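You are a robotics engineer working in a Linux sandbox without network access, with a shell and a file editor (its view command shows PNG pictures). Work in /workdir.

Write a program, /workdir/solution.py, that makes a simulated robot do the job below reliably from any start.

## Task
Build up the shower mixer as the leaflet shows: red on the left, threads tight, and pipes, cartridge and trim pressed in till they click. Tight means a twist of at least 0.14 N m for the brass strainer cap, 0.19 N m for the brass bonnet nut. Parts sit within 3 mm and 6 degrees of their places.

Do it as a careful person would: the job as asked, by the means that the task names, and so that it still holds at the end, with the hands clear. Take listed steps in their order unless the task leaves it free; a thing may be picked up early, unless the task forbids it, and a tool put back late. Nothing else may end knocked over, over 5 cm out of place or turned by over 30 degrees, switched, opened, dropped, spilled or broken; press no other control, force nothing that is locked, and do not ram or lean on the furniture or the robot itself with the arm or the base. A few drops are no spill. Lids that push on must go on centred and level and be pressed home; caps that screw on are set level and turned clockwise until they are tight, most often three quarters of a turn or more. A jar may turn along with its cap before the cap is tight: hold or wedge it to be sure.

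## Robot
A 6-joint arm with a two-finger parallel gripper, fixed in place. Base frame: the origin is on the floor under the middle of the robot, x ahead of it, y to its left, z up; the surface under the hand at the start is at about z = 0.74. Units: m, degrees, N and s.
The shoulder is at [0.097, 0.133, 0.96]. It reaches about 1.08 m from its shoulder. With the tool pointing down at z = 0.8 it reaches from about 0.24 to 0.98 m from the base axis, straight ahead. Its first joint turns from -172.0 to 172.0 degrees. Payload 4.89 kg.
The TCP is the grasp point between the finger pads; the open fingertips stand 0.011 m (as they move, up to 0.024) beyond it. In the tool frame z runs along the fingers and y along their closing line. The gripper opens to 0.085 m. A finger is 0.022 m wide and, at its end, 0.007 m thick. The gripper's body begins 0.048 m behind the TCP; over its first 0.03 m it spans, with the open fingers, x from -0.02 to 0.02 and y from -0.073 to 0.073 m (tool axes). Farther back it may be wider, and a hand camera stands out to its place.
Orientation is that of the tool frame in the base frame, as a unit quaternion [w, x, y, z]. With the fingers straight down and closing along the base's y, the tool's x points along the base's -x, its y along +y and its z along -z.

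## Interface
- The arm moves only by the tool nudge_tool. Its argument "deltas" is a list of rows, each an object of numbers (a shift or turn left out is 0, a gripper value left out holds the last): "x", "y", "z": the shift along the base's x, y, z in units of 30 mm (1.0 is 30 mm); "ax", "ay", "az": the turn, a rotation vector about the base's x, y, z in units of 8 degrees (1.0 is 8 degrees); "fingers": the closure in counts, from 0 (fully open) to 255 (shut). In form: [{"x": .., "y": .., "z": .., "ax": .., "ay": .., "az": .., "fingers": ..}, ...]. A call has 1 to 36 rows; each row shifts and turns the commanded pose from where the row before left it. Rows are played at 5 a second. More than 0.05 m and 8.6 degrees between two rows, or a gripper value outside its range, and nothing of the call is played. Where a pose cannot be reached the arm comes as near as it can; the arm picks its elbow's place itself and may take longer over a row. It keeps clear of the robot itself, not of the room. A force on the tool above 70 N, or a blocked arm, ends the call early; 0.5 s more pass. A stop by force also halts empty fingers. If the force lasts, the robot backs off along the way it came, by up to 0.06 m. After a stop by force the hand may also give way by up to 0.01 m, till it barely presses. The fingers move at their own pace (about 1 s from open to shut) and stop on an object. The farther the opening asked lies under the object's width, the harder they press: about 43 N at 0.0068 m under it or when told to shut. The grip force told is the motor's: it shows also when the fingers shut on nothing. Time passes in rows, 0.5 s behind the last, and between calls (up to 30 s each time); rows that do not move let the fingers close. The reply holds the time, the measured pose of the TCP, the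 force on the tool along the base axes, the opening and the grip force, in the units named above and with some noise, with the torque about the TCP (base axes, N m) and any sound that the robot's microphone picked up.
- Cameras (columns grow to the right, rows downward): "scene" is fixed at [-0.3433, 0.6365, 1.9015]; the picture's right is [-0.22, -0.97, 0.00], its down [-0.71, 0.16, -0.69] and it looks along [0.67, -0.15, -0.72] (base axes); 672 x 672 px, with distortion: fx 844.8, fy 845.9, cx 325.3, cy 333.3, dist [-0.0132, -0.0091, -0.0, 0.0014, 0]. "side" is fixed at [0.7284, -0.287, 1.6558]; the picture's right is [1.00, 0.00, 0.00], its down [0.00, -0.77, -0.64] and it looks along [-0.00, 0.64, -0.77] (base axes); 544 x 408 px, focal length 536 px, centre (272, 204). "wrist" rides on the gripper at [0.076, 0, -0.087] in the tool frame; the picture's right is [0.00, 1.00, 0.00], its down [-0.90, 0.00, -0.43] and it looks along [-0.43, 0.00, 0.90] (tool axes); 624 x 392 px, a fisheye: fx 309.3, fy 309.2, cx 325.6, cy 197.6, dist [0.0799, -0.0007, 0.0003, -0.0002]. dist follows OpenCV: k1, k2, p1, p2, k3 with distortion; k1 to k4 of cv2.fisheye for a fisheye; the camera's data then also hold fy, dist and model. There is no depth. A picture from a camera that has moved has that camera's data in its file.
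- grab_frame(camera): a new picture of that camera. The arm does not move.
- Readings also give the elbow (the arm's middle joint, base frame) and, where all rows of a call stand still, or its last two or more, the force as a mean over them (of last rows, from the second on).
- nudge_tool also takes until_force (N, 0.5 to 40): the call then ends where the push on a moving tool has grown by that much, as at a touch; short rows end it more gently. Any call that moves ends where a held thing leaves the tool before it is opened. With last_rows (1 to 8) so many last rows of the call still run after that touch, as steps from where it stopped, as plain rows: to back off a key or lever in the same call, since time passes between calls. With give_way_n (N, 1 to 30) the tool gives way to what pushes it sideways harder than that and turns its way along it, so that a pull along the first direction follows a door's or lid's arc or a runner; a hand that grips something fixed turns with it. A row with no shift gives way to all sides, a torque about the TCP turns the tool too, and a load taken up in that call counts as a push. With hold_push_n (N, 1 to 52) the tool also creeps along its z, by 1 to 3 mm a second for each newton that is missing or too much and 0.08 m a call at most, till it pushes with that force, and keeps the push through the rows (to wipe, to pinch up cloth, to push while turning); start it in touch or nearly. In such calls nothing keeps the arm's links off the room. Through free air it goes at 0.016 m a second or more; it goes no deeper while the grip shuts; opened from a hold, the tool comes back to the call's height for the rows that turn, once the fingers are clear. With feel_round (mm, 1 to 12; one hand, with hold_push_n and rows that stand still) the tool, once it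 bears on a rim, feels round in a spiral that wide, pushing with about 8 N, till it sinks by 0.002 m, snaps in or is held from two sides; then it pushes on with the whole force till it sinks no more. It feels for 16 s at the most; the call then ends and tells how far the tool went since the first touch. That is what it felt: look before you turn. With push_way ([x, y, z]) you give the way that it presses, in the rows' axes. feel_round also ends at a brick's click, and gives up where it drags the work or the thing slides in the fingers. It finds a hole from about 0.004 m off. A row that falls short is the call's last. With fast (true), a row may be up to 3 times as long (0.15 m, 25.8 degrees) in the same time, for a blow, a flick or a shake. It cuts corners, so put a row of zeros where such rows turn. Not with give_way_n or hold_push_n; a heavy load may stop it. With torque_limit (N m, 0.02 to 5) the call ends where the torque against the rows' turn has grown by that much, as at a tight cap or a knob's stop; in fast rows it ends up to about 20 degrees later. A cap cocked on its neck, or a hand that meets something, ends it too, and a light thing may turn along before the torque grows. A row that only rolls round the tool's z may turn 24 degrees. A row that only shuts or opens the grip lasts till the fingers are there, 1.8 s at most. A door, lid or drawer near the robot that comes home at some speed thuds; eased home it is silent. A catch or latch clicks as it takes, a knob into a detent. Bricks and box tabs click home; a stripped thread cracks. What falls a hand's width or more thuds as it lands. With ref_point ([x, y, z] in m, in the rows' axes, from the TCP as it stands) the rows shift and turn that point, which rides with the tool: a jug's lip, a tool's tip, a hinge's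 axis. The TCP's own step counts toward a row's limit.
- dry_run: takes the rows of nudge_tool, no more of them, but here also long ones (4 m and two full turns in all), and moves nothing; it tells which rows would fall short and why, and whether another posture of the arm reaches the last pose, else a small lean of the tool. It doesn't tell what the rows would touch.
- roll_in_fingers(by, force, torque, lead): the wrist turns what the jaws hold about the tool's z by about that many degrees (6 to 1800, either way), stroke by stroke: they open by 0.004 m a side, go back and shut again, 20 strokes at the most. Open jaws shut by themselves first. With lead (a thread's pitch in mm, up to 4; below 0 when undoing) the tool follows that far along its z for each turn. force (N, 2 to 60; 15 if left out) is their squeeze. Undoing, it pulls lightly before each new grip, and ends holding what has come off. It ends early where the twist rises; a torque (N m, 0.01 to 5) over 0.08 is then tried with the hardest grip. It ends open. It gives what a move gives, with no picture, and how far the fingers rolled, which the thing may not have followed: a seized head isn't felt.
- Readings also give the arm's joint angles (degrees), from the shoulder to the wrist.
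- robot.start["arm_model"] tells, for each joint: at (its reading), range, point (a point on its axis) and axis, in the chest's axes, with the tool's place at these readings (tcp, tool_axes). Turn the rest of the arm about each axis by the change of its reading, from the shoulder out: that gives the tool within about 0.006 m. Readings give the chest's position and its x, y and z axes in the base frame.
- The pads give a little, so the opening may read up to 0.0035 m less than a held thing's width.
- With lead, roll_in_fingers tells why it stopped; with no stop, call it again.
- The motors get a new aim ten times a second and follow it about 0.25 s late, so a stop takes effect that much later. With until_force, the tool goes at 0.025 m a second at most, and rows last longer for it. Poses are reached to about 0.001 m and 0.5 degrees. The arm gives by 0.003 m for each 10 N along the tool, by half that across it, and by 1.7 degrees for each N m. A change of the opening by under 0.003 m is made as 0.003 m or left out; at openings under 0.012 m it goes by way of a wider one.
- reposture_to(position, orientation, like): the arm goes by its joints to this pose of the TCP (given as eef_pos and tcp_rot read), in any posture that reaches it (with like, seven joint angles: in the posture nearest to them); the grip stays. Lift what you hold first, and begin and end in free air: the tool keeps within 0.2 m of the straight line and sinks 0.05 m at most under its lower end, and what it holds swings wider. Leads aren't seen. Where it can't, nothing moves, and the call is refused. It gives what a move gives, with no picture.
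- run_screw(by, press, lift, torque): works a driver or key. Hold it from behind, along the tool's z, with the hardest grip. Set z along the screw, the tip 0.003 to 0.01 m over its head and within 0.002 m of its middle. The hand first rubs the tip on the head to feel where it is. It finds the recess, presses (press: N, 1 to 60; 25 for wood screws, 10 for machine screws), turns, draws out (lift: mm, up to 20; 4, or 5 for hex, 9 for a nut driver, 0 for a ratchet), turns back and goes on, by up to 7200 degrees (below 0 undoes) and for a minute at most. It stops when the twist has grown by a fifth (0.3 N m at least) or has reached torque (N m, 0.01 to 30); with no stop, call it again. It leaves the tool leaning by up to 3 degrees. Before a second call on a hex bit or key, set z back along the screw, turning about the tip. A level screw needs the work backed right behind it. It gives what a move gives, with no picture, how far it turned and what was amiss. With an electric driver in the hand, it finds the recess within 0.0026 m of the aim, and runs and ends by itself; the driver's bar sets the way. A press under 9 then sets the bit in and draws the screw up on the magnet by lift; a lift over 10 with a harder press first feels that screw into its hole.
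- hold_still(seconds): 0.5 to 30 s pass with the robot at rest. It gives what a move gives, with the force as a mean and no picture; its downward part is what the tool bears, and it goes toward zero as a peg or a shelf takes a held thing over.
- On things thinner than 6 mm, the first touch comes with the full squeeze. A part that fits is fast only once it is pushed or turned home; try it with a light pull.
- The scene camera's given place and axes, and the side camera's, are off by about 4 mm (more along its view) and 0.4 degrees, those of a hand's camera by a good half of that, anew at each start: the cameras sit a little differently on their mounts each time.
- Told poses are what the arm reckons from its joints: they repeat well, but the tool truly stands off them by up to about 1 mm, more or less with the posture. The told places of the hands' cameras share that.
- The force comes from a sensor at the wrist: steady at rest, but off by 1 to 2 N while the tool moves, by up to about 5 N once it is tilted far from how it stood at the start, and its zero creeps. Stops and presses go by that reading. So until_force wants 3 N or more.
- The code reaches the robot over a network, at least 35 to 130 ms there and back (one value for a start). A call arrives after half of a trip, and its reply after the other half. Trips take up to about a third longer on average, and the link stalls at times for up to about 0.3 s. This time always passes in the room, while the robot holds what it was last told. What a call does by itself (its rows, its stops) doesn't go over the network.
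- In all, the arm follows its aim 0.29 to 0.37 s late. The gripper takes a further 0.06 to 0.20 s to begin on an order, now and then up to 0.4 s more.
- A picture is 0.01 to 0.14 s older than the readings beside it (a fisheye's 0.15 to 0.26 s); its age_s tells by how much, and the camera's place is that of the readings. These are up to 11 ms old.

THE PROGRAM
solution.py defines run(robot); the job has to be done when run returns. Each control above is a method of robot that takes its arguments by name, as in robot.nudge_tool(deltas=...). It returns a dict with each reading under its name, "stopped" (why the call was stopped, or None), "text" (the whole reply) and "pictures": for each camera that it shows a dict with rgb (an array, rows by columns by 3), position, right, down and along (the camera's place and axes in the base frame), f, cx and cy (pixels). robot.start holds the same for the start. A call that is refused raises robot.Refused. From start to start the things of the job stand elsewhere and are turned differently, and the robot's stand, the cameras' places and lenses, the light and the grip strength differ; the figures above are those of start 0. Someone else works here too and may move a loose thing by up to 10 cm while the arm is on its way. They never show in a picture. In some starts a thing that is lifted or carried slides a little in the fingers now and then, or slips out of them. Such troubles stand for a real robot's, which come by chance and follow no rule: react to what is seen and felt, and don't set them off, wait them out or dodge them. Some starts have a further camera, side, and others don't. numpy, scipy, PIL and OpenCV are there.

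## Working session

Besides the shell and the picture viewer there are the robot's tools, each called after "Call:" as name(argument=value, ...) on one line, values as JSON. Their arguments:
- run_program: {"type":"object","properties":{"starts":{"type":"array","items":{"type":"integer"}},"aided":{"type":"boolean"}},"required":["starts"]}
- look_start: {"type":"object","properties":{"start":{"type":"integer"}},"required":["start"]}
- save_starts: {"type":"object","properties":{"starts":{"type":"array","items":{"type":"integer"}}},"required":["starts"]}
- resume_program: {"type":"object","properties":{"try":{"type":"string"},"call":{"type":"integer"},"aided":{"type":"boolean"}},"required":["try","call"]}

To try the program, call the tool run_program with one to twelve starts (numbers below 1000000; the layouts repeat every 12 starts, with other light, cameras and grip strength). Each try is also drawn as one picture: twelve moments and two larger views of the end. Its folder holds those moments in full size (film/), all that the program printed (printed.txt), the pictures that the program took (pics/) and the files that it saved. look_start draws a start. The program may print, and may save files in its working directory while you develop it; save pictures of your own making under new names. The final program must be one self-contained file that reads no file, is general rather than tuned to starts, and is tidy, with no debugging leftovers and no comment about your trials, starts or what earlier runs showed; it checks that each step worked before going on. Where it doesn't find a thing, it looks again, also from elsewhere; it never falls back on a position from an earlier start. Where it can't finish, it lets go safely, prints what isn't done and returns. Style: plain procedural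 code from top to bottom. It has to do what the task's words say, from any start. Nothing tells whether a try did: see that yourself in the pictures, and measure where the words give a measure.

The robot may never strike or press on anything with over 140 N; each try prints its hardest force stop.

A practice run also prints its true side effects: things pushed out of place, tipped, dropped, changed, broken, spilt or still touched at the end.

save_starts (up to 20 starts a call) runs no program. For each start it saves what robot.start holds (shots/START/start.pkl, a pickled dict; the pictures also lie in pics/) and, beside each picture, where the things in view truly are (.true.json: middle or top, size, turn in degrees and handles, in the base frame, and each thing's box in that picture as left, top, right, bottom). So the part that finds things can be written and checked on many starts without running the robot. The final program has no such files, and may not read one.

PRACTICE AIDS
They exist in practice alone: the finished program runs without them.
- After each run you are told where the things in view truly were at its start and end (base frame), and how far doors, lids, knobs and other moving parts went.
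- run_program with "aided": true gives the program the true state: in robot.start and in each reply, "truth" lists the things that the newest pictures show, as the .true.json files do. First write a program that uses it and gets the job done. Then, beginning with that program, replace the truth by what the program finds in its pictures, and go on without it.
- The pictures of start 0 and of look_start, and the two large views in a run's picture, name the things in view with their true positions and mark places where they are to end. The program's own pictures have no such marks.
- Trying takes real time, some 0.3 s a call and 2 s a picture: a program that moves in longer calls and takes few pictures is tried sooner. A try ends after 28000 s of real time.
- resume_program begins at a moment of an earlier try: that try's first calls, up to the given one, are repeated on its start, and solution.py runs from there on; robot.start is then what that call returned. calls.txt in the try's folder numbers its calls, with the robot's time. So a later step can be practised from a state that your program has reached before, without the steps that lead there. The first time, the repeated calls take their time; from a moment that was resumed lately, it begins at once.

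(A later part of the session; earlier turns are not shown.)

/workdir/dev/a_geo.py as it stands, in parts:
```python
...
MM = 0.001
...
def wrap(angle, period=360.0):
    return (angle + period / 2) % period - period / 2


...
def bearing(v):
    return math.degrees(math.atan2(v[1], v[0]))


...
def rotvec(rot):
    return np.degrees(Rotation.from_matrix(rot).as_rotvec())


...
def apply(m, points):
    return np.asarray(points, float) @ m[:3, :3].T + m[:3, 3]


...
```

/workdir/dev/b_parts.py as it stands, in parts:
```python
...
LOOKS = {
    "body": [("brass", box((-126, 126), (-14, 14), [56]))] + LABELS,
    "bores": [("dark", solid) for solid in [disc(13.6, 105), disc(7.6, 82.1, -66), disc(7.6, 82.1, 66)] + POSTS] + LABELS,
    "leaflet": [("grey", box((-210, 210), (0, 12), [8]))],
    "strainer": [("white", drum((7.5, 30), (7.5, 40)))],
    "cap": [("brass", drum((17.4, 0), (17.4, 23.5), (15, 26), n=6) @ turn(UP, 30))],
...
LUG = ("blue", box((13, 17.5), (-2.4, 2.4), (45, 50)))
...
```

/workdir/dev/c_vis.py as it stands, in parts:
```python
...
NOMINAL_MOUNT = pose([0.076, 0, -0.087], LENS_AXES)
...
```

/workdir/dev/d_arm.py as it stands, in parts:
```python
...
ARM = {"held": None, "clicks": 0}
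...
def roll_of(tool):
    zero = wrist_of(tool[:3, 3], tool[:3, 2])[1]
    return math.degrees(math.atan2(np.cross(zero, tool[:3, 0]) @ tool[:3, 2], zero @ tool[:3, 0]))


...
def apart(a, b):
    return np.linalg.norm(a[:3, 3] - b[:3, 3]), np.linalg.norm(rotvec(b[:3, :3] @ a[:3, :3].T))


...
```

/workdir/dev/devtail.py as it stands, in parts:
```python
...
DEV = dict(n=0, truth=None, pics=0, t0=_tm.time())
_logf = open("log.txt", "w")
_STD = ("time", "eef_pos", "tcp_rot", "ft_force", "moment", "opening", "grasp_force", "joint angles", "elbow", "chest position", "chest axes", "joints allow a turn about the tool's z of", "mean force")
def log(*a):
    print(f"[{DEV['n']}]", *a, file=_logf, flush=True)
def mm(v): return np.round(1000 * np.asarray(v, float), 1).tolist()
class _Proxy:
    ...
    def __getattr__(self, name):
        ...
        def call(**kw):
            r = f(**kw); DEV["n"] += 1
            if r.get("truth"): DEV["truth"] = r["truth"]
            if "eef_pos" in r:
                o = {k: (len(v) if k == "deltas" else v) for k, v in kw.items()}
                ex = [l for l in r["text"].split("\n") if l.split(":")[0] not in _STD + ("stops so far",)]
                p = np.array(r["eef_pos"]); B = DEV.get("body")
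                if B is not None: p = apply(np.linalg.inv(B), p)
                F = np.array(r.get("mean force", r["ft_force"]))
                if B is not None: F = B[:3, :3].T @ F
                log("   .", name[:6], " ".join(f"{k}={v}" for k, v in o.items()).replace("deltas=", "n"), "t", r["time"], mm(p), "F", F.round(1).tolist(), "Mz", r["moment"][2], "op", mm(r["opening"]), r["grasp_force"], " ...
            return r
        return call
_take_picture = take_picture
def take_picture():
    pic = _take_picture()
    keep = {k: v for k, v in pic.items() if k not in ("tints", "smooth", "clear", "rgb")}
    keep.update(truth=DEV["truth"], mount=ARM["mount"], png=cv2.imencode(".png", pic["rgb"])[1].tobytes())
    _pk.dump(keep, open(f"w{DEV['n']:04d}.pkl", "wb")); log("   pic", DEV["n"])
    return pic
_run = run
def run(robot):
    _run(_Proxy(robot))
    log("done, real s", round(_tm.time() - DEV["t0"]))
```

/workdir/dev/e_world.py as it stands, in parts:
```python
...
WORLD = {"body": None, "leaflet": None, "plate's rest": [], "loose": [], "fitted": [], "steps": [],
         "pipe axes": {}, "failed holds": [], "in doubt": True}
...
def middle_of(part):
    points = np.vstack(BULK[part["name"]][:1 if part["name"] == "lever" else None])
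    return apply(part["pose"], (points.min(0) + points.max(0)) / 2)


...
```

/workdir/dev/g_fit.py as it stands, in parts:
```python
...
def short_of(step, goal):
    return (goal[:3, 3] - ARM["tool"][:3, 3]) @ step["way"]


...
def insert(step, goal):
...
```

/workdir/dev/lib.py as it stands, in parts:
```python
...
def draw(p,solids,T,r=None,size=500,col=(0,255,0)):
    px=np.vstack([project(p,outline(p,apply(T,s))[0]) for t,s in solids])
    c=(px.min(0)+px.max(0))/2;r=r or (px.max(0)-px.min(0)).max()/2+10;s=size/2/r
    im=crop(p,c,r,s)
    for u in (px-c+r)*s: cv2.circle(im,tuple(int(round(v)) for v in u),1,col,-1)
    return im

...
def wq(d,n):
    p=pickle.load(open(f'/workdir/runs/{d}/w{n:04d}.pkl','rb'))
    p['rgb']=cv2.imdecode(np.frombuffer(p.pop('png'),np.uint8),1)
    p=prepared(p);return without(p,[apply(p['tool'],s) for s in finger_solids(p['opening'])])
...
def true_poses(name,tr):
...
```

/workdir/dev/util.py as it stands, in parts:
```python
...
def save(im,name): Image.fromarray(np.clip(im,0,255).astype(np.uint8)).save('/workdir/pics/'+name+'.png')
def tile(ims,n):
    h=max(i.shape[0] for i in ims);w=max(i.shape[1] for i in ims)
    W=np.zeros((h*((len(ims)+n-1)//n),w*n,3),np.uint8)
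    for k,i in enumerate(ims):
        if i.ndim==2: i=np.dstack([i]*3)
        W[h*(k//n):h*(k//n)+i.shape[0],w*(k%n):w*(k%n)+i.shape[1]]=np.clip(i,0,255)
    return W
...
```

```bash
cd /workdir/dev; python - <<'EOF'
s=open('devtail.py').read()
i=s.index("_take_picture = take_picture")
s=s[:i]+'''_take_picture = take_picture
def take_picture():
    pic = _take_picture()
    keep = {k: v for k, v in pic.items() if k not in ("tints", "smooth", "clear", "rgb")}
    keep.update(truth=DEV["truth"], mount=ARM["mount"], opening=ARM["reply"]["opening"], held=ARM["held"], body=WORLD["body"], png=cv2.imencode(".png", pic["rgb"])[1].tobytes())
    _pk.dump(keep, open(f"w{DEV['n']:04d}.pkl", "wb")); log("   pic", DEV["n"])
    return pic
_H = {"strainer": 40, "cap": 26, "nut": 18, "ring": 12, "sleeve": 60, "plate": 20, "lever": 30, "button": 16, "red pipe": 90, "blue pipe": 90, "cartridge": 106}
def _mid(name, T): return apply(T, np.array([{"lever": 32, "cartridge": 2 * (T[2, 2] > .9)}.get(name, 0), 0, _H[name] / 2]) * MM)
def _true(name, T):
    c = _mid(name, T)
    os_ = [o for o in DEV["truth"] or [] if o["name"].endswith(name.split()[-1]) and (" " not in name or o["name"].startswith(name.split()[0]))]
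    if not os_: return "-"
    o = min(os_, key=lambda o: np.linalg.norm(o["centre"] - c))
    yaw = f" dyaw {wrap(o['yaw'] + {'lever': -90, 'cartridge': 90}.get(name, 0) - bearing(T[:3, 0])):.1f}" if name in ("lever", "cartridge", "plate") and T[2, 2] > .9 else ""
    return f"true-own {mm((o['centre'] - c) @ ARM['tool'][:3, :3])} tilt {o['tilt']}{yaw}"
def _b(p): return np.round(mm(apply(np.linalg.inv(WORLD["body"]), p))).astype(int).tolist()
def _wrap(fname, before=None, after=None):
    f = globals()[fname]
    def g(*a, **k):
        pre = before(*a, **k) if before else None
        r = f(*a, **k)
        if after: after(pre, r, *a, **k)
        return r
    globals()[fname] = g
_fo = fit_outline
def fit_outline(*a, **k):
    r = _fo(*a, **k); DEV["fit"] = r; return r
def _tilt(m): return round(math.degrees(math.acos(min(1, abs(m[2, 2])))))
def _measured(pre, r, guess):
    DEV["body"] = WORLD["body"]; log("body", WORLD["body"][:3, 3], bearing(WORLD["body"][:3, 0]), round(DEV["fit"][1], 2), mm((ARM["mount"] - NOMINAL_MOUNT)[:3, 3]))
_wrap("measure_body", None, _measured)
_wrap("identify", None, lambda pre, r, *a: log("SURVEY missing", r, "found", [(p["name"], _b(middle_of(p)), _tilt(p["pose"])) for p in WORLD["loose"]] if DEV.setdefault("surveys", []).append(1) or len(DEV["surveys"]) > 1 else ""))
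_wrap("refine", lambda part, *a: part["pose"], lambda pre, q, part, pics, *a: len(pics) != 4 and log("refine", part["name"], f"q {q:.2f} moved {apart(pre, part['pose'])[0] * 1000:.1f}mm {apart(pre, part['pose'])[1]:.1f}deg", _true(part["name"], part["pose"])))
_wrap("pick_up", lambda part, hold: log("PICK", part["name"], _b(middle_of(part)), "tilt", _tilt(part["pose"] @ hold), "roll", round(roll_of(part["pose"] @ hold))))
_wrap("put_down", lambda where: log("PUT", _b(where[:3, 3])))
def _checked(pre, r):
    p = ARM["held"]; seen = np.linalg.inv(ARM["tool"]) @ DEV["fit"][0]
    log("grip", p["name"], f"q {DEV['fit'][1]:.2f} seen", mm((seen - pre)[:3, 3]), rotvec(seen[:3, :3] @ pre[:3, :3].T).round(1).tolist(), "taken", mm((p["grip"] - pre)[:3, 3]), _true(p["name"], ARM["tool"] @ p["grip"]))
_wrap("check_grip", lambda: ARM["held"]["grip"], _checked)
_wrap("slide_in", None, lambda pre, r, step, goal, tare: log("slid", mm(short_of(step, goal))))
_wrap("press", lambda *a: DEV["n"], lambda pre, r, step, goal, tare, limit: log("pressed", step["name"], "fast", step["fast"], "short", mm(short_of(step, goal)), "peak", DEV.pop("peak", 0)))
_wrap("screw", None, lambda pre, r, step: log("screwed", step["fast"], "peak", DEV.pop("twist", 0)))
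_wrap("feel_for", None, lambda pre, r, step: log("FELT", step["name"], r if r is None else mm(r), "fast", step["fast"], "t", round(ARM["reply"]["time"])))
_print = print
def print(*a): _print(*a); log("PRINT", *a)
_run = run
def run(robot):
    try: _run(_Proxy(robot))
    except Exception: log(_tb.format_exc()); raise
    log("done, real s", round(_tm.time() - DEV["t0"]), "sim", ARM["reply"]["time"])
'''
s=s.replace('''                if B is not None: F = B[:3, :3].T @ F
''','''                if B is not None: F = B[:3, :3].T @ F
                DEV["peak"] = max(DEV.get("peak", 0), round(float(np.linalg.norm(F)))); DEV["twist"] = max(DEV.get("twist", 0), r["moment"][2])
''')
open('devtail.py','w').write(s)
EOF
cat > build.sh <<'EOF'
#!/bin/bash
cd /workdir/dev
cat a_geo.py b_parts.py c_vis.py d_arm.py e_world.py f_handle.py g_fit.py "$@" > ../solution.py
python -c "import sys; sys.path.insert(0,'/workdir'); import solution" && wc -l ../solution.py; rm -f log.txt
EOF
cat > lg.sh <<'EOF'
#!/bin/bash
# lg.sh RUN_START [width] : summary lines only
grep -v -E "^\[[0-9]+\]    " /workdir/runs/$1/log.txt | cut -c1-${2:-200}
EOF
cat > lr.sh <<'EOF'
#!/bin/bash
# lr.sh RUN_START from to [width]: all lines of a range of calls
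awk -v a=$2 -v b=$3 '{n=substr($1,2)+0} n>=a && n<=b' /workdir/runs/$1/log.txt | sed -e 's/: the force on the tool changed by as much as was asked//; s/; the commanded pose now lies on the row.s line, as far along as the tool got//; s/   \. nudge_//; s/, /,/g' | cut -c1-${4:-260}
EOF
chmod +x *.sh; ./build.sh devtail.py
```

```text
1268 ../solution.py
```

Call:
run_program(starts=[24,29,28,34], aided=true)

```text
start 24: the program crashed; ended at 6 s after 1 calls; force stops 0; side effects: none; picture: runs/014_start24/film.png
truly, at the start (base frame, m): inlet strainer middle [0.628, 0.655, 0.76], turned -142.0 degrees; inlet strainer middle [0.872, 0.459, 0.76], turned 33.0 degrees; red limit ring middle [0.944, 0.335, 0.746], turned -66.0 degrees; chrome sleeve middle [1.013, 0.161, 0.77], turned -12.0 degrees; red supply pipe middle [0.505, 0.61, 0.748], turned -143.0 degrees; brass strainer cap middle [0.472, 0.525, 0.753], turned -36.0 degrees; blue supply pipe middle [0.674, 0.308, 0.748], turned -96.0 degrees; brass strainer cap middle [0.793, 0.22, 0.753], turned -72.0 degrees; valve cartridge middle [0.322, 0.585, 0.753], turned -24.0 degrees; brass bonnet nut middle [0.836, 0.405, 0.749], turned -102.0 degrees; chrome trim plate middle [0.478, 0.875, 0.758], turned 33.0 degrees; shower lever middle [1.044, 0.244, 0.755], turned 51.0 degrees; white lever button middle [0.917, 0.154, 0.748], turned -174.0 degrees
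truly, at the end (base frame, m): inlet strainer middle [0.628, 0.655, 0.76], turned -142.0 degrees; inlet strainer middle [0.872, 0.459, 0.76], turned 33.0 degrees; red limit ring middle [0.944, 0.335, 0.746], turned -66.0 degrees; chrome sleeve middle [1.013, 0.161, 0.77], turned -12.0 degrees; red supply pipe middle [0.505, 0.61, 0.748], turned -143.0 degrees; brass strainer cap middle [0.472, 0.525, 0.753], turned -36.0 degrees; blue supply pipe middle [0.674, 0.308, 0.748], turned -96.0 degrees; brass strainer cap middle [0.793, 0.22, 0.753], turned -72.0 degrees; valve cartridge middle [0.322, 0.585, 0.753], turned -24.0 degrees; brass bonnet nut middle [0.836, 0.405, 0.749], turned -102.0 degrees; chrome trim plate middle [0.478, 0.875, 0.758], turned 33.0 degrees; shower lever middle [1.044, 0.244, 0.755], turned 51.0 degrees; white lever button middle [0.917, 0.154, 0.748], turned -174.0 degrees; leaflet middle [0.837, 0.68, 0.873], turned -47.0 degrees; trim plate rest middle [0.561, 0.83, 0.746], turned -23.0 degrees
~~~~~~~^^
  File "solution.py", line 673, in find_body
    if measure_body(match(plan, "body", turned_about_up(range(0, 360, 4)))[0][1]):
       ~~~~~~~~~~~~^^^^^^^^^^^^^^^^^^^^^^^^^^^^^^^^^^^^^^^^^^^^^^^^^^^^^^^^^^^^^^
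  File "solution.py", line 1239, in g
    r = f(*a, **k)
  File "solution.py", line 659, in measure_body
    pics = [look_from(pose(guess[:3, 3] + 0.16 * UP, frame(guess[:3, :3] @ heading(side), -UP)))
            ~~~~~~~~~^^^^^^^^^^^^^^^^^^^^^^^^^^^^^^^^^^^^^^^^^^^^^^^^^^^^^^^^^^^^^^^^^^^^^^^^^^^
  File "solution.py", line 648, in look_from
    travel(within_reach(shifted(tool, UP * max(sunk(points, relief(obstacles(), 0.025)), 0))), FULL_OPEN)
    ~~~~~~^^^^^^^^^^^^^^^^^^^^^^^^^^^^^^^^^^^^^^^^^^^^^^^^^^^^^^^^^^^^^^^^^^^^^^^^^^^^^^^^^^^^^^^^^^^^^^^
  File "solution.py", line 628, in travel
    if not follow(path + [goal] * 2, opening=opening):
           ~~~~~~^^^^^^^^^^^^^^^^^^^^^^^^^^^^^^^^^^^^
  File "solution.py", line 496, in follow
    reply = note(ARM["robot"].nudge_tool(deltas=rows, **options))
                 ~~~~~~~~~~~~~~~~~~~~~~~^^^^^^^^^^^^^^^^^^^^^^^^
  File "solution.py", line 1215, in call
    log("   .", name[:6], " ".join(f"{k}={v}" for k, v in o.items()).replace("deltas=", "n"), "t", r["time"], mm(p), "F", F.round(1).tolist(), "Mz", r["moment"][2], "op", mm(r["opening"]), r["grasp_force"], "q7", r["joint angles"][6], *ex)
    ~~~^^^^^^^^^^^^^^^^^^^^^^^^^^^^^^^^^^^^^^^^^^^^^^^^^^^^^^^^^^^^^^^^^^^^^^^^^^^^^^^^^^^^^^^^^^^^^^^^^^^^^^^^^^^^^^^^^^^^^^^^^^^^^^^^^^^^^^^^^^^^^^^^^^^^^^^^^^^^^^^^^^^^^^^^^^^^^^^^^^^^^^^^^^^^^^^^^^^^^^^^^^^^^^^^^^^^^^^^^^^^^^^^^^^^^^^^
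  File "solution.py", line 1197, in log
    print(f"[{DEV['n']}]", *a, file=_logf, flush=True)
    ~~~~~^^^^^^^^^^^^^^^^^^^^^^^^^^^^^^^^^^^^^^^^^^^^^
TypeError: print() got an unexpected keyword argument 'file'

During handling of the above exception, another exception occurred:

Traceback (most recent call last):
  File "solution.py", line 1267, in run
    except Exception: log(_tb.format_exc()); raise
                      ~~~^^^^^^^^^^^^^^^^^^
  File "solution.py", line 1197, in log
    print(f"[{DEV['n']}]", *a, file=_logf, flush=True)
    ~~~~~^^^^^^^^^^^^^^^^^^^^^^^^^^^^^^^^^^^^^^^^^^^^^
TypeError: print() got an unexpected keyword argument 'file'

start 29: the program crashed; ended at 6 s after 1 calls; force stops 0; side effects: none; picture: runs/014_start29/film.png
truly, at the start (base frame, m): inlet strainer middle [0.316, 0.504, 0.76], turned -96.0 degrees; inlet strainer middle [0.5, 0.354, 0.76], turned -18.0 degrees; red limit ring middle [0.593, 0.352, 0.746], turned -144.0 degrees; chrome sleeve middle [0.908, 0.258, 0.77], turned 15.0 degrees; red supply pipe middle [0.298, 0.725, 0.748], turned -138.0 degrees; brass strainer cap middle [0.194, 0.684, 0.753], turned 10.0 degrees; blue supply pipe middle [0.708, 0.361, 0.748], turned -166.0 degrees; brass strainer cap middle [0.659, 0.443, 0.753], turned 4.0 degrees; valve cartridge middle [0.271, 0.542, 0.753], turned 144.0 degrees; brass bonnet nut middle [0.734, 0.475, 0.749], turned -136.0 degrees; chrome trim plate middle [0.264, 0.885, 0.757], turned 176.0 degrees; shower lever middle [0.779, 0.262, 0.755], turned -51.0 degrees; white lever button middle [0.491, 0.22, 0.748], turned 32.0 degrees
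truly, at the end (base frame, m): inlet strainer middle [0.316, 0.504, 0.76], turned -96.0 degrees; inlet strainer middle [0.5, 0.354, 0.76], turned -18.0 degrees; red limit ring middle [0.593, 0.352, 0.746], turned -144.0 degrees; chrome sleeve middle [0.908, 0.258, 0.77], turned 15.0 degrees; red supply pipe middle [0.298, 0.725, 0.748], turned -138.0 degrees; brass strainer cap middle [0.194, 0.684, 0.753], turned 10.0 degrees; blue supply pipe middle [0.708, 0.361, 0.748], turned -166.0 degrees; brass strainer cap middle [0.659, 0.443, 0.753], turned 4.0 degrees; valve cartridge middle [0.271, 0.542, 0.753], turned 144.0 degrees; brass bonnet nut middle [0.734, 0.475, 0.749], turned -136.0 degrees; chrome trim plate middle [0.264, 0.885, 0.757], turned 176.0 degrees; shower lever middle [0.779, 0.262, 0.755], turned -51.0 degrees; white lever button middle [0.491, 0.22, 0.748], turned 32.0 degrees; leaflet middle [0.744, 0.686, 0.873], turned -44.0 degrees; trim plate rest middle [0.375, 0.834, 0.746], turned -48.0 degrees
~~~~~~~^^
  File "solution.py", line 673, in find_body
    if measure_body(match(plan, "body", turned_about_up(range(0, 360, 4)))[0][1]):
       ~~~~~~~~~~~~^^^^^^^^^^^^^^^^^^^^^^^^^^^^^^^^^^^^^^^^^^^^^^^^^^^^^^^^^^^^^^
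  File "solution.py", line 1239, in g
    r = f(*a, **k)
  File "solution.py", line 659, in measure_body
    pics = [look_from(pose(guess[:3, 3] + 0.16 * UP, frame(guess[:3, :3] @ heading(side), -UP)))
            ~~~~~~~~~^^^^^^^^^^^^^^^^^^^^^^^^^^^^^^^^^^^^^^^^^^^^^^^^^^^^^^^^^^^^^^^^^^^^^^^^^^^
  File "solution.py", line 648, in look_from
    travel(within_reach(shifted(tool, UP * max(sunk(points, relief(obstacles(), 0.025)), 0))), FULL_OPEN)
    ~~~~~~^^^^^^^^^^^^^^^^^^^^^^^^^^^^^^^^^^^^^^^^^^^^^^^^^^^^^^^^^^^^^^^^^^^^^^^^^^^^^^^^^^^^^^^^^^^^^^^
  File "solution.py", line 628, in travel
    if not follow(path + [goal] * 2, opening=opening):
           ~~~~~~^^^^^^^^^^^^^^^^^^^^^^^^^^^^^^^^^^^^
  File "solution.py", line 496, in follow
    reply = note(ARM["robot"].nudge_tool(deltas=rows, **options))
                 ~~~~~~~~~~~~~~~~~~~~~~~^^^^^^^^^^^^^^^^^^^^^^^^
  File "solution.py", line 1215, in call
    log("   .", name[:6], " ".join(f"{k}={v}" for k, v in o.items()).replace("deltas=", "n"), "t", r["time"], mm(p), "F", F.round(1).tolist(), "Mz", r["moment"][2], "op", mm(r["opening"]), r["grasp_force"], "q7", r["joint angles"][6], *ex)
    ~~~^^^^^^^^^^^^^^^^^^^^^^^^^^^^^^^^^^^^^^^^^^^^^^^^^^^^^^^^^^^^^^^^^^^^^^^^^^^^^^^^^^^^^^^^^^^^^^^^^^^^^^^^^^^^^^^^^^^^^^^^^^^^^^^^^^^^^^^^^^^^^^^^^^^^^^^^^^^^^^^^^^^^^^^^^^^^^^^^^^^^^^^^^^^^^^^^^^^^^^^^^^^^^^^^^^^^^^^^^^^^^^^^^^^^^^^^
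  File "solution.py", line 1197, in log
    print(f"[{DEV['n']}]", *a, file=_logf, flush=True)
    ~~~~~^^^^^^^^^^^^^^^^^^^^^^^^^^^^^^^^^^^^^^^^^^^^^
TypeError: print() got an unexpected keyword argument 'file'

During handling of the above exception, another exception occurred:

Traceback (most recent call last):
  File "solution.py", line 1267, in run
    except Exception: log(_tb.format_exc()); raise
                      ~~~^^^^^^^^^^^^^^^^^^
  File "solution.py", line 1197, in log
    print(f"[{DEV['n']}]", *a, file=_logf, flush=True)
    ~~~~~^^^^^^^^^^^^^^^^^^^^^^^^^^^^^^^^^^^^^^^^^^^^^
TypeError: print() got an unexpected keyword argument 'file'

start 28: the program crashed; ended at 6 s after 1 calls; force stops 0; side effects: none; picture: runs/014_start28/film.png
truly, at the start (base frame, m): inlet strainer middle [0.364, 0.478, 0.76], turned 13.0 degrees; inlet strainer middle [0.676, 0.616, 0.76], turned 165.0 degrees; red limit ring middle [0.74, 0.324, 0.746], turned 8.0 degrees; chrome sleeve middle [0.501, 0.422, 0.77], turned 54.0 degrees; red supply pipe middle [0.406, 0.787, 0.748], turned -132.0 degrees; brass strainer cap middle [0.434, 0.673, 0.753], turned -47.0 degrees; blue supply pipe middle [0.712, 0.517, 0.748], turned -131.0 degrees; brass strainer cap middle [0.855, 0.274, 0.753], turned -71.0 degrees; valve cartridge middle [0.159, 0.701, 0.753], turned -146.0 degrees; brass bonnet nut middle [0.628, 0.35, 0.749], turned -72.0 degrees; chrome trim plate middle [0.398, 0.965, 0.757], turned -92.0 degrees; shower lever middle [0.821, 0.41, 0.755], turned -9.0 degrees; white lever button middle [0.599, 0.683, 0.748], turned -59.0 degrees
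truly, at the end (base frame, m): inlet strainer middle [0.364, 0.478, 0.76], turned 13.0 degrees; inlet strainer middle [0.676, 0.616, 0.76], turned 165.0 degrees; red limit ring middle [0.74, 0.324, 0.746], turned 8.0 degrees; chrome sleeve middle [0.501, 0.422, 0.77], turned 54.0 degrees; red supply pipe middle [0.406, 0.787, 0.748], turned -132.0 degrees; brass strainer cap middle [0.434, 0.673, 0.753], turned -47.0 degrees; blue supply pipe middle [0.712, 0.517, 0.748], turned -131.0 degrees; brass strainer cap middle [0.855, 0.274, 0.753], turned -71.0 degrees; valve cartridge middle [0.159, 0.701, 0.753], turned -146.0 degrees; brass bonnet nut middle [0.628, 0.35, 0.749], turned -72.0 degrees; chrome trim plate middle [0.398, 0.965, 0.757], turned -92.0 degrees; shower lever middle [0.821, 0.41, 0.755], turned -9.0 degrees; white lever button middle [0.599, 0.683, 0.748], turned -59.0 degrees; leaflet middle [0.781, 0.782, 0.873], turned -45.0 degrees; trim plate rest middle [0.471, 0.903, 0.746], turned -42.0 degrees
~~~~~~~^^
  File "solution.py", line 673, in find_body
    if measure_body(match(plan, "body", turned_about_up(range(0, 360, 4)))[0][1]):
       ~~~~~~~~~~~~^^^^^^^^^^^^^^^^^^^^^^^^^^^^^^^^^^^^^^^^^^^^^^^^^^^^^^^^^^^^^^
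  File "solution.py", line 1239, in g
    r = f(*a, **k)
  File "solution.py", line 659, in measure_body
    pics = [look_from(pose(guess[:3, 3] + 0.16 * UP, frame(guess[:3, :3] @ heading(side), -UP)))
            ~~~~~~~~~^^^^^^^^^^^^^^^^^^^^^^^^^^^^^^^^^^^^^^^^^^^^^^^^^^^^^^^^^^^^^^^^^^^^^^^^^^^
  File "solution.py", line 648, in look_from
    travel(within_reach(shifted(tool, UP * max(sunk(points, relief(obstacles(), 0.025)), 0))), FULL_OPEN)
    ~~~~~~^^^^^^^^^^^^^^^^^^^^^^^^^^^^^^^^^^^^^^^^^^^^^^^^^^^^^^^^^^^^^^^^^^^^^^^^^^^^^^^^^^^^^^^^^^^^^^^
  File "solution.py", line 628, in travel
    if not follow(path + [goal] * 2, opening=opening):
           ~~~~~~^^^^^^^^^^^^^^^^^^^^^^^^^^^^^^^^^^^^
  File "solution.py", line 496, in follow
    reply = note(ARM["robot"].nudge_tool(deltas=rows, **options))
                 ~~~~~~~~~~~~~~~~~~~~~~~^^^^^^^^^^^^^^^^^^^^^^^^
  File "solution.py", line 1215, in call
    log("   .", name[:6], " ".join(f"{k}={v}" for k, v in o.items()).replace("deltas=", "n"), "t", r["time"], mm(p), "F", F.round(1).tolist(), "Mz", r["moment"][2], "op", mm(r["opening"]), r["grasp_force"], "q7", r["joint angles"][6], *ex)
    ~~~^^^^^^^^^^^^^^^^^^^^^^^^^^^^^^^^^^^^^^^^^^^^^^^^^^^^^^^^^^^^^^^^^^^^^^^^^^^^^^^^^^^^^^^^^^^^^^^^^^^^^^^^^^^^^^^^^^^^^^^^^^^^^^^^^^^^^^^^^^^^^^^^^^^^^^^^^^^^^^^^^^^^^^^^^^^^^^^^^^^^^^^^^^^^^^^^^^^^^^^^^^^^^^^^^^^^^^^^^^^^^^^^^^^^^^^^
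  File "solution.py", line 1197, in log
    print(f"[{DEV['n']}]", *a, file=_logf, flush=True)
    ~~~~~^^^^^^^^^^^^^^^^^^^^^^^^^^^^^^^^^^^^^^^^^^^^^
TypeError: print() got an unexpected keyword argument 'file'

During handling of the above exception, another exception occurred:

Traceback (most recent call last):
  File "solution.py", line 1267, in run
    except Exception: log(_tb.format_exc()); raise
                      ~~~^^^^^^^^^^^^^^^^^^
  File "solution.py", line 1197, in log
    print(f"[{DEV['n']}]", *a, file=_logf, flush=True)
    ~~~~~^^^^^^^^^^^^^^^^^^^^^^^^^^^^^^^^^^^^^^^^^^^^^
TypeError: print() got an unexpected keyword argument 'file'

start 34: the program crashed; ended at 7 s after 1 calls; force stops 0; side effects: none; picture: runs/014_start34/film.png
truly, at the start (base frame, m): inlet strainer middle [0.487, 0.729, 0.76], turned -93.0 degrees; inlet strainer middle [0.771, 0.418, 0.76], turned 102.0 degrees; red limit ring middle [0.796, 0.138, 0.746], turned -120.0 degrees; chrome sleeve middle [0.558, 0.599, 0.77], turned -51.0 degrees; red supply pipe middle [0.37, 0.666, 0.748], turned -124.0 degrees; brass strainer cap middle [0.232, 0.781, 0.753], turned 62.0 degrees; blue supply pipe middle [0.677, 0.414, 0.748], turned -140.0 degrees; brass strainer cap middle [0.667, 0.198, 0.753], turned -73.0 degrees; valve cartridge middle [0.221, 0.659, 0.753], turned -30.0 degrees; brass bonnet nut middle [0.325, 0.372, 0.749], turned -162.0 degrees; chrome trim plate middle [0.369, 0.918, 0.759], turned 70.0 degrees; shower lever middle [0.849, 0.294, 0.755], turned -127.0 degrees; white lever button middle [0.452, 0.411, 0.748], turned -163.0 degrees
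truly, at the end (base frame, m): inlet strainer middle [0.487, 0.729, 0.76], turned -93.0 degrees; inlet strainer middle [0.771, 0.418, 0.76], turned 102.0 degrees; red limit ring middle [0.796, 0.138, 0.746], turned -120.0 degrees; chrome sleeve middle [0.558, 0.599, 0.77], turned -51.0 degrees; red supply pipe middle [0.37, 0.666, 0.748], turned -124.0 degrees; brass strainer cap middle [0.232, 0.781, 0.753], turned 62.0 degrees; blue supply pipe middle [0.677, 0.414, 0.748], turned -140.0 degrees; brass strainer cap middle [0.667, 0.198, 0.753], turned -73.0 degrees; valve cartridge middle [0.221, 0.659, 0.753], turned -30.0 degrees; brass bonnet nut middle [0.325, 0.372, 0.749], turned -162.0 degrees; chrome trim plate middle [0.369, 0.918, 0.759], turned 70.0 degrees; shower lever middle [0.849, 0.294, 0.755], turned -127.0 degrees; white lever button middle [0.452, 0.411, 0.748], turned -163.0 degrees; leaflet middle [0.746, 0.665, 0.873], turned -45.0 degrees; trim plate rest middle [0.391, 0.864, 0.746], turned -25.0 degrees
~~~~~~~^^
  File "solution.py", line 673, in find_body
    if measure_body(match(plan, "body", turned_about_up(range(0, 360, 4)))[0][1]):
       ~~~~~~~~~~~~^^^^^^^^^^^^^^^^^^^^^^^^^^^^^^^^^^^^^^^^^^^^^^^^^^^^^^^^^^^^^^
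  File "solution.py", line 1239, in g
    r = f(*a, **k)
  File "solution.py", line 659, in measure_body
    pics = [look_from(pose(guess[:3, 3] + 0.16 * UP, frame(guess[:3, :3] @ heading(side), -UP)))
            ~~~~~~~~~^^^^^^^^^^^^^^^^^^^^^^^^^^^^^^^^^^^^^^^^^^^^^^^^^^^^^^^^^^^^^^^^^^^^^^^^^^^
  File "solution.py", line 648, in look_from
    travel(within_reach(shifted(tool, UP * max(sunk(points, relief(obstacles(), 0.025)), 0))), FULL_OPEN)
    ~~~~~~^^^^^^^^^^^^^^^^^^^^^^^^^^^^^^^^^^^^^^^^^^^^^^^^^^^^^^^^^^^^^^^^^^^^^^^^^^^^^^^^^^^^^^^^^^^^^^^
  File "solution.py", line 628, in travel
    if not follow(path + [goal] * 2, opening=opening):
           ~~~~~~^^^^^^^^^^^^^^^^^^^^^^^^^^^^^^^^^^^^
  File "solution.py", line 496, in follow
    reply = note(ARM["robot"].nudge_tool(deltas=rows, **options))
                 ~~~~~~~~~~~~~~~~~~~~~~~^^^^^^^^^^^^^^^^^^^^^^^^
  File "solution.py", line 1215, in call
    log("   .", name[:6], " ".join(f"{k}={v}" for k, v in o.items()).replace("deltas=", "n"), "t", r["time"], mm(p), "F", F.round(1).tolist(), "Mz", r["moment"][2], "op", mm(r["opening"]), r["grasp_force"], "q7", r["joint angles"][6], *ex)
    ~~~^^^^^^^^^^^^^^^^^^^^^^^^^^^^^^^^^^^^^^^^^^^^^^^^^^^^^^^^^^^^^^^^^^^^^^^^^^^^^^^^^^^^^^^^^^^^^^^^^^^^^^^^^^^^^^^^^^^^^^^^^^^^^^^^^^^^^^^^^^^^^^^^^^^^^^^^^^^^^^^^^^^^^^^^^^^^^^^^^^^^^^^^^^^^^^^^^^^^^^^^^^^^^^^^^^^^^^^^^^^^^^^^^^^^^^^^
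  File "solution.py", line 1197, in log
    print(f"[{DEV['n']}]", *a, file=_logf, flush=True)
    ~~~~~^^^^^^^^^^^^^^^^^^^^^^^^^^^^^^^^^^^^^^^^^^^^^
TypeError: print() got an unexpected keyword argument 'file'

During handling of the above exception, another exception occurred:

Traceback (most recent call last):
  File "solution.py", line 1267, in run
    except Exception: log(_tb.format_exc()); raise
                      ~~~^^^^^^^^^^^^^^^^^^
  File "solution.py", line 1197, in log
    print(f"[{DEV['n']}]", *a, file=_logf, flush=True)
    ~~~~~^^^^^^^^^^^^^^^^^^^^^^^^^^^^^^^^^^^^^^^^^^^^^
TypeError: print() got an unexpected keyword argument 'file'
```

```bash
cd /workdir/dev; python - <<'EOF'
s=open('devtail.py').read()
s=s.replace('''    print(f"[{DEV['n']}]", *a, file=_logf, flush=True)''','''    _print(f"[{DEV['n']}]", *a, file=_logf, flush=True)''')
s=s.replace('''_print = print
def print(*a): _print(*a); log("PRINT", *a)''','''def print(*a): log("PRINT", *a)''').replace("_logf = open","_print = print\n_logf = open")
s=s.replace("except Exception: log(_tb.format_exc()); raise",'except Exception as e: log(_tb.format_exc()); _print("DEV CRASH", repr(e)[:150])')
open('devtail.py','w').write(s)
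EOF
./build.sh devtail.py
```

```text
1268 ../solution.py
```

Call:
run_program(starts=[29], aided=true)

```text
start 29: the program ran to its end; ended at 1180 s after 808 calls; force stops 0; side effects: none; picture: runs/015_start29/film.png
truly, at the start (base frame, m): inlet strainer middle [0.316, 0.504, 0.76], turned -96.0 degrees; inlet strainer middle [0.5, 0.354, 0.76], turned -18.0 degrees; red limit ring middle [0.593, 0.352, 0.746], turned -144.0 degrees; chrome sleeve middle [0.908, 0.258, 0.77], turned 15.0 degrees; red supply pipe middle [0.298, 0.725, 0.748], turned -138.0 degrees; brass strainer cap middle [0.194, 0.684, 0.753], turned 10.0 degrees; blue supply pipe middle [0.708, 0.361, 0.748], turned -166.0 degrees; brass strainer cap middle [0.659, 0.443, 0.753], turned 4.0 degrees; valve cartridge middle [0.271, 0.542, 0.753], turned 144.0 degrees; brass bonnet nut middle [0.734, 0.475, 0.749], turned -136.0 degrees; chrome trim plate middle [0.264, 0.885, 0.757], turned 176.0 degrees; shower lever middle [0.779, 0.262, 0.755], turned -51.0 degrees; white lever button middle [0.491, 0.22, 0.748], turned 32.0 degrees
truly, at the end (base frame, m): inlet strainer middle [0.456, 0.549, 0.812], turned -102.0 degrees; inlet strainer middle [0.549, 0.455, 0.812], turned -12.0 degrees; red limit ring middle [0.593, 0.352, 0.746], turned -144.0 degrees; chrome sleeve middle [0.908, 0.258, 0.77], turned 15.0 degrees; red supply pipe middle [0.397, 0.608, 0.796], turned 50.0 degrees; brass strainer cap middle [0.549, 0.455, 0.825], turned 122.0 degrees; blue supply pipe middle [0.608, 0.397, 0.796], turned -136.0 degrees; brass strainer cap middle [0.455, 0.549, 0.825], turned -153.0 degrees; valve cartridge middle [0.503, 0.503, 0.851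], turned -38.0 degrees; brass bonnet nut middle [0.734, 0.475, 0.749], turned -136.0 degrees; chrome trim plate middle [0.264, 0.885, 0.757], turned 176.0 degrees; shower lever middle [0.779, 0.262, 0.755], turned -51.0 degrees; white lever button middle [0.491, 0.22, 0.748], turned 32.0 degrees; leaflet middle [0.744, 0.686, 0.873], turned -44.0 degrees
```

```bash
cd /workdir/dev; ./lg.sh 015_start29 170 | head -120
```

```text
[8] body [0.5021 0.5021 0.74  ] -45.18125075204888 0.79 [-1.3, -1.1, 3.4]
[32] refine cap q 0.80 moved 0.8mm 1.9deg true-own [-0.4, 0.0, 0.1] tilt 0
[32] refine button q 0.78 moved 0.2mm 0.0deg true-own [-1.2, 0.2, 0.2] tilt 0
[32] SURVEY missing [] found 
[32] PICK strainer [-132, -131, 20] tilt 0 roll 5
[34] refine strainer q 1.00 moved 0.1mm 0.0deg true-own [-0.1, 0.1, -0.0] tilt 0
[42] grip strainer q 0.37 seen [0.0, 0.0, 0.1] [-0.2, -0.1, 0.0] taken [-0.0, 0.0, 0.0] true-own [-0.0, 0.4, -0.1] tilt 1
[51] slid 0.3
[58] FELT strainer 0.2 fast False t 114
[58] PICK strainer [103, -106, 20] tilt 0 roll -5
[60] refine strainer q 1.00 moved 0.7mm 0.0deg true-own [-0.0, -0.3, 0.0] tilt 0
[67] grip strainer q 0.37 seen [0.2, -0.1, -0.1] [0.1, 0.1, -0.1] taken [0.0, 0.0, 0.0] true-own [-0.8, -0.3, 0.1] tilt 0
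[74] slid 0.1
[85] FELT strainer -0.2 fast False t 160
[85] PICK cap [153, 69, 13] tilt 0 roll 37
[87] refine cap q 0.71 moved 0.9mm 0.2deg true-own [0.5, -0.3, 0.0] tilt 0
[95] grip cap q 0.45 seen [0.1, -0.1, -0.1] [0.7, -0.5, -0.0] taken [-0.0, 0.0, 0.0] true-own [-0.2, -0.1, -0.1] tilt 0
[99] slid 4.9
[127] screwed True peak 0.34
[135] FELT cap 0.3 fast True t 256
[135] PICK cap [-346, -91, 13] tilt 0 roll -3
[137] refine cap q 0.66 moved 0.4mm 1.0deg true-own [0.2, -0.2, -0.0] tilt 0
[146] grip cap q 0.21 seen [2.8, -1.5, -3.9] [2.4, 1.2, -0.0] taken [0.0, 0.0, 0.0] true-own [-0.0, 0.3, 0.2] tilt 0
[149] slid 4.7
[173] screwed True peak 0.9
[178] FELT cap 0.2 fast True t 343
[178] PICK red pipe [-302, 12, 7] tilt 0 roll -69
[180] refine red pipe q 0.71 moved 0.5mm 0.1deg true-own [0.6, -0.4, -0.9] tilt 90
[188] grip red pipe q 0.76 seen [0.7, 0.2, -0.4] [0.2, 3.6, -0.0] taken [0.8, 0.1, -0.4] true-own [-0.5, -0.4, 2.3] tilt 90
[199] slid 1.0
[212] pressed red pipe fast True short -0.2 peak 31
[219] FELT red pipe 0.5 fast True t 404
[219] PICK blue pipe [245, 47, 7] tilt 0 roll 94
[222] refine blue pipe q 0.70 moved 0.6mm 0.3deg true-own [-0.4, 0.4, -0.8] tilt 90
[230] grip blue pipe q 0.64 seen [0.7, -0.1, 0.8] [-2.8, 4.5, -0.1] taken [0.8, -0.1, 0.8] true-own [-0.7, -0.1, 2.4] tilt 90
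[237] slid 0.9
[250] pressed blue pipe fast True short -0.3 peak 30
[257] FELT blue pipe 0.1 fast True t 472
[257] PICK cartridge [-189, -136, 13] tilt 40 roll 1
[259] refine cartridge q 0.48 moved 1.8mm 0.0deg true-own [1.2, 1.7, -0.5] tilt 90
[265] PUT [-220, -120, 0]
[280] refine cartridge q 0.33 moved 0.2mm 0.0deg true-own [-1.4, 2.7, -0.0] tilt 0 dyaw -79.0
[280] refine cartridge q 0.32 moved 0.0mm 1.3deg true-own [-0.6, 0.3, -0.0] tilt 0 dyaw 0.3
[280] PICK cartridge [-220, -120, 53] tilt 0 roll 117
[282] refine cartridge q 0.33 moved 0.8mm 2.2deg true-own [-1.2, -0.1, -0.0] tilt 0 dyaw 2.5
[292] grip cartridge q 0.49 seen [-0.2, -0.2, -0.6] [-0.2, -0.9, 2.1] taken [0.0, -0.0, -0.0] true-own [-0.2, -0.4, -0.1] tilt 0 dyaw 5.3
[299] slid 27.5
[323] pressed cartridge fast False short 5.8 peak 25
[353] pressed cartridge fast False short 6.0 peak 58
[354] FELT cartridge 6.0 fast False t 613
[361] slid 6.1
[376] pressed cartridge fast False short 6.0 peak 26
[407] pressed cartridge fast False short 6.1 peak 62
[408] FELT cartridge 6.1 fast False t 679
[414] slid 6.2
[429] pressed cartridge fast False short 6.0 peak 28
[460] pressed cartridge fast False short 5.8 peak 62
[461] FELT cartridge 5.8 fast False t 745
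[467] slid 5.7
[482] pressed cartridge fast False short 5.6 peak 27
[512] pressed cartridge fast False short 6.0 peak 58
[513] FELT cartridge 6.0 fast False t 810
[519] slid 6.0
[534] pressed cartridge fast False short 5.9 peak 29
[565] pressed cartridge fast False short 6.1 peak 60
[566] FELT cartridge 6.1 fast False t 876
[574] slid 6.4
[589] pressed cartridge fast False short 6.2 peak 27
[621] pressed cartridge fast False short 5.9 peak 58
[622] FELT cartridge 5.9 fast False t 945
[629] slid 5.6
[643] pressed cartridge fast False short 5.5 peak 27
[675] pressed cartridge fast False short 6.0 peak 61
[676] FELT cartridge 6.0 fast False t 1012
[683] slid 5.8
[698] pressed cartridge fast False short 5.7 peak 29
[729] pressed cartridge fast False short 6.0 peak 61
[730] FELT cartridge 6.0 fast False t 1079
[737] slid 5.9
[752] pressed cartridge fast False short 5.7 peak 26
[782] pressed cartridge fast False short 6.1 peak 57
[783] FELT cartridge 6.1 fast False t 1146
[789] slid 6.6
[804] pressed cartridge fast False short 6.5 peak 29
[807] PRINT Not done: cartridge, nut, ring, sleeve, plate, lever, button
[808] done, real s 1033 sim 1180.3
```

```bash
cd /workdir/dev; ./lr.sh 015_start29 150 173 210 | cut -c1-200; cat > t18.py <<'EOF'
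from lib import *
import sys
d=sys.argv[1];name=sys.argv[2];ims=[]
for n in sys.argv[3:]:
    p=wq(d,int(n));T=true_poses(name,p['truth'])[0]
    S=LOOKS[name]+([LUG] if name=='cartridge' else [])
    ims.append(draw(p,S,T,size=460))
save(tile(ims,4),'a')
EOF
grep -E "pic (27|28|29)" ../runs/015_start29/log.txt | tr '\n' ' '; python t18.py 015_start29 cartridge 276 278 282 292
```

```text
[150]  n12 hold_push_n=5 torque_limit=0.12 t 288.2 [66.0,0.0,110.5] F [-0.1,1.3,3.2] Mz 0.05 op 35.2 54.6 q7 121.0
[151]  n2 t 290.0 [66.0,0.0,110.5] F [-0.1,0.7,0.4] Mz 0.02 op 46.1 0.0 q7 121.1
[152]  n14 t 293.5 [65.8,0.3,108.8] F [-0.4,0.6,0.4] Mz 0.02 op 46.1 0.1 q7 -166.2
[153]  n2 t 294.5 [65.7,0.2,108.7] F [-0.9,0.6,0.3] Mz 0.02 op 46.1 0.1 q7 -165.9
[154]  n3 t 295.8 [66.5,-0.7,109.8] F [-0.4,0.3,0.4] Mz 0.0 op 46.1 0.0 q7 -166.2
[155]  n3 t 297.0 [65.7,0.0,111.0] F [-0.6,0.4,-0.1] Mz 0.02 op 46.1 0.0 q7 -166.2
[156]  n2 t 298.6 [65.8,0.0,110.5] F [-0.5,0.5,0.2] Mz 0.0 op 33.9 55.1 q7 -166.2
[157]  n14 hold_push_n=5 torque_limit=0.12 t 302.2 [66.4,-0.1,109.1] F [-1.1,-0.3,5.2] Mz 0.03 op 33.9 54.9 q7 121.0
[158]  n2 t 304.1 [66.4,-0.1,109.1] F [-0.5,0.6,0.5] Mz -0.01 op 46.1 0.0 q7 121.1
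[159]  n14 t 307.5 [66.3,0.1,106.9] F [-0.3,0.3,0.4] Mz 0.02 op 46.1 0.1 q7 -166.3
[160]  n2 t 308.6 [66.0,0.2,108.1] F [-0.4,0.6,0.2] Mz 0.01 op 46.1 0.0 q7 -166.3
[161]  n3 t 309.8 [66.1,-0.1,110.0] F [-0.5,0.6,-0.1] Mz 0.01 op 46.1 0.0 q7 -165.8
[162]  n2 t 311.5 [65.8,-0.0,110.2] F [-0.6,0.5,0.4] Mz 0.02 op 32.6 54.3 q7 -165.8
[163]  n14 hold_push_n=5 torque_limit=0.12 t 315.1 [66.3,-0.1,109.1] F [-1.2,-1.2,4.5] Mz 0.04 op 32.6 54.3 q7 121.2
[164]  n2 t 316.9 [66.3,-0.1,109.1] F [-0.5,0.2,0.2] Mz 0.0 op 46.1 0.0 q7 121.2
[165]  n14 t 320.4 [66.2,0.0,106.9] F [-0.1,0.4,0.2] Mz 0.02 op 46.1 0.1 q7 -165.8
[166]  n2 t 321.4 [66.3,-0.1,108.1] F [-0.6,0.4,0.0] Mz 0.02 op 46.1 0.1 q7 -165.9
[167]  n3 t 322.6 [64.8,0.1,110.2] F [-0.4,0.4,0.0] Mz 0.0 op 46.1 0.0 q7 -165.9
[168]  n3 t 323.9 [66.3,0.1,110.2] F [-0.4,0.4,0.3] Mz 0.02 op 46.1 0.1 q7 -166.0
[169]  n2 t 325.5 [66.0,0.5,110.4] F [-1.5,1.1,0.5] Mz 0.06 op 32.3 54.3 q7 -166.1
[170]  n14 hold_push_n=5 torque_limit=0.12 t 328.7 [66.6,0.5,109.2] F [1.5,2.4,0.7] Mz -0.23 op 32.6 54.5 q7 58.9 stopped in row 13: the torque grew by the amount asked; the commanded pose is now the 
[171]  n2 t 329.8 [66.6,0.4,109.2] F [1.5,3.2,0.3] Mz 0.26 op 32.6 55.2 q7 63.4
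[172]  n2 t 330.8 [66.0,0.3,109.1] F [0.5,1.8,0.7] Mz 0.9 op 32.3 54.8 q7 67.1
[173]  n2 t 332.0 [66.1,0.3,109.1] F [-0.3,0.8,0.3] Mz 0.0 op 46.4 0.0 q7 68.6
[173] screwed True peak 0.9
[28]    pic 28 [276]    pic 276 [278]    pic 278 [280]    pic 280 [282]    pic 282 [292]    pic 292 
```

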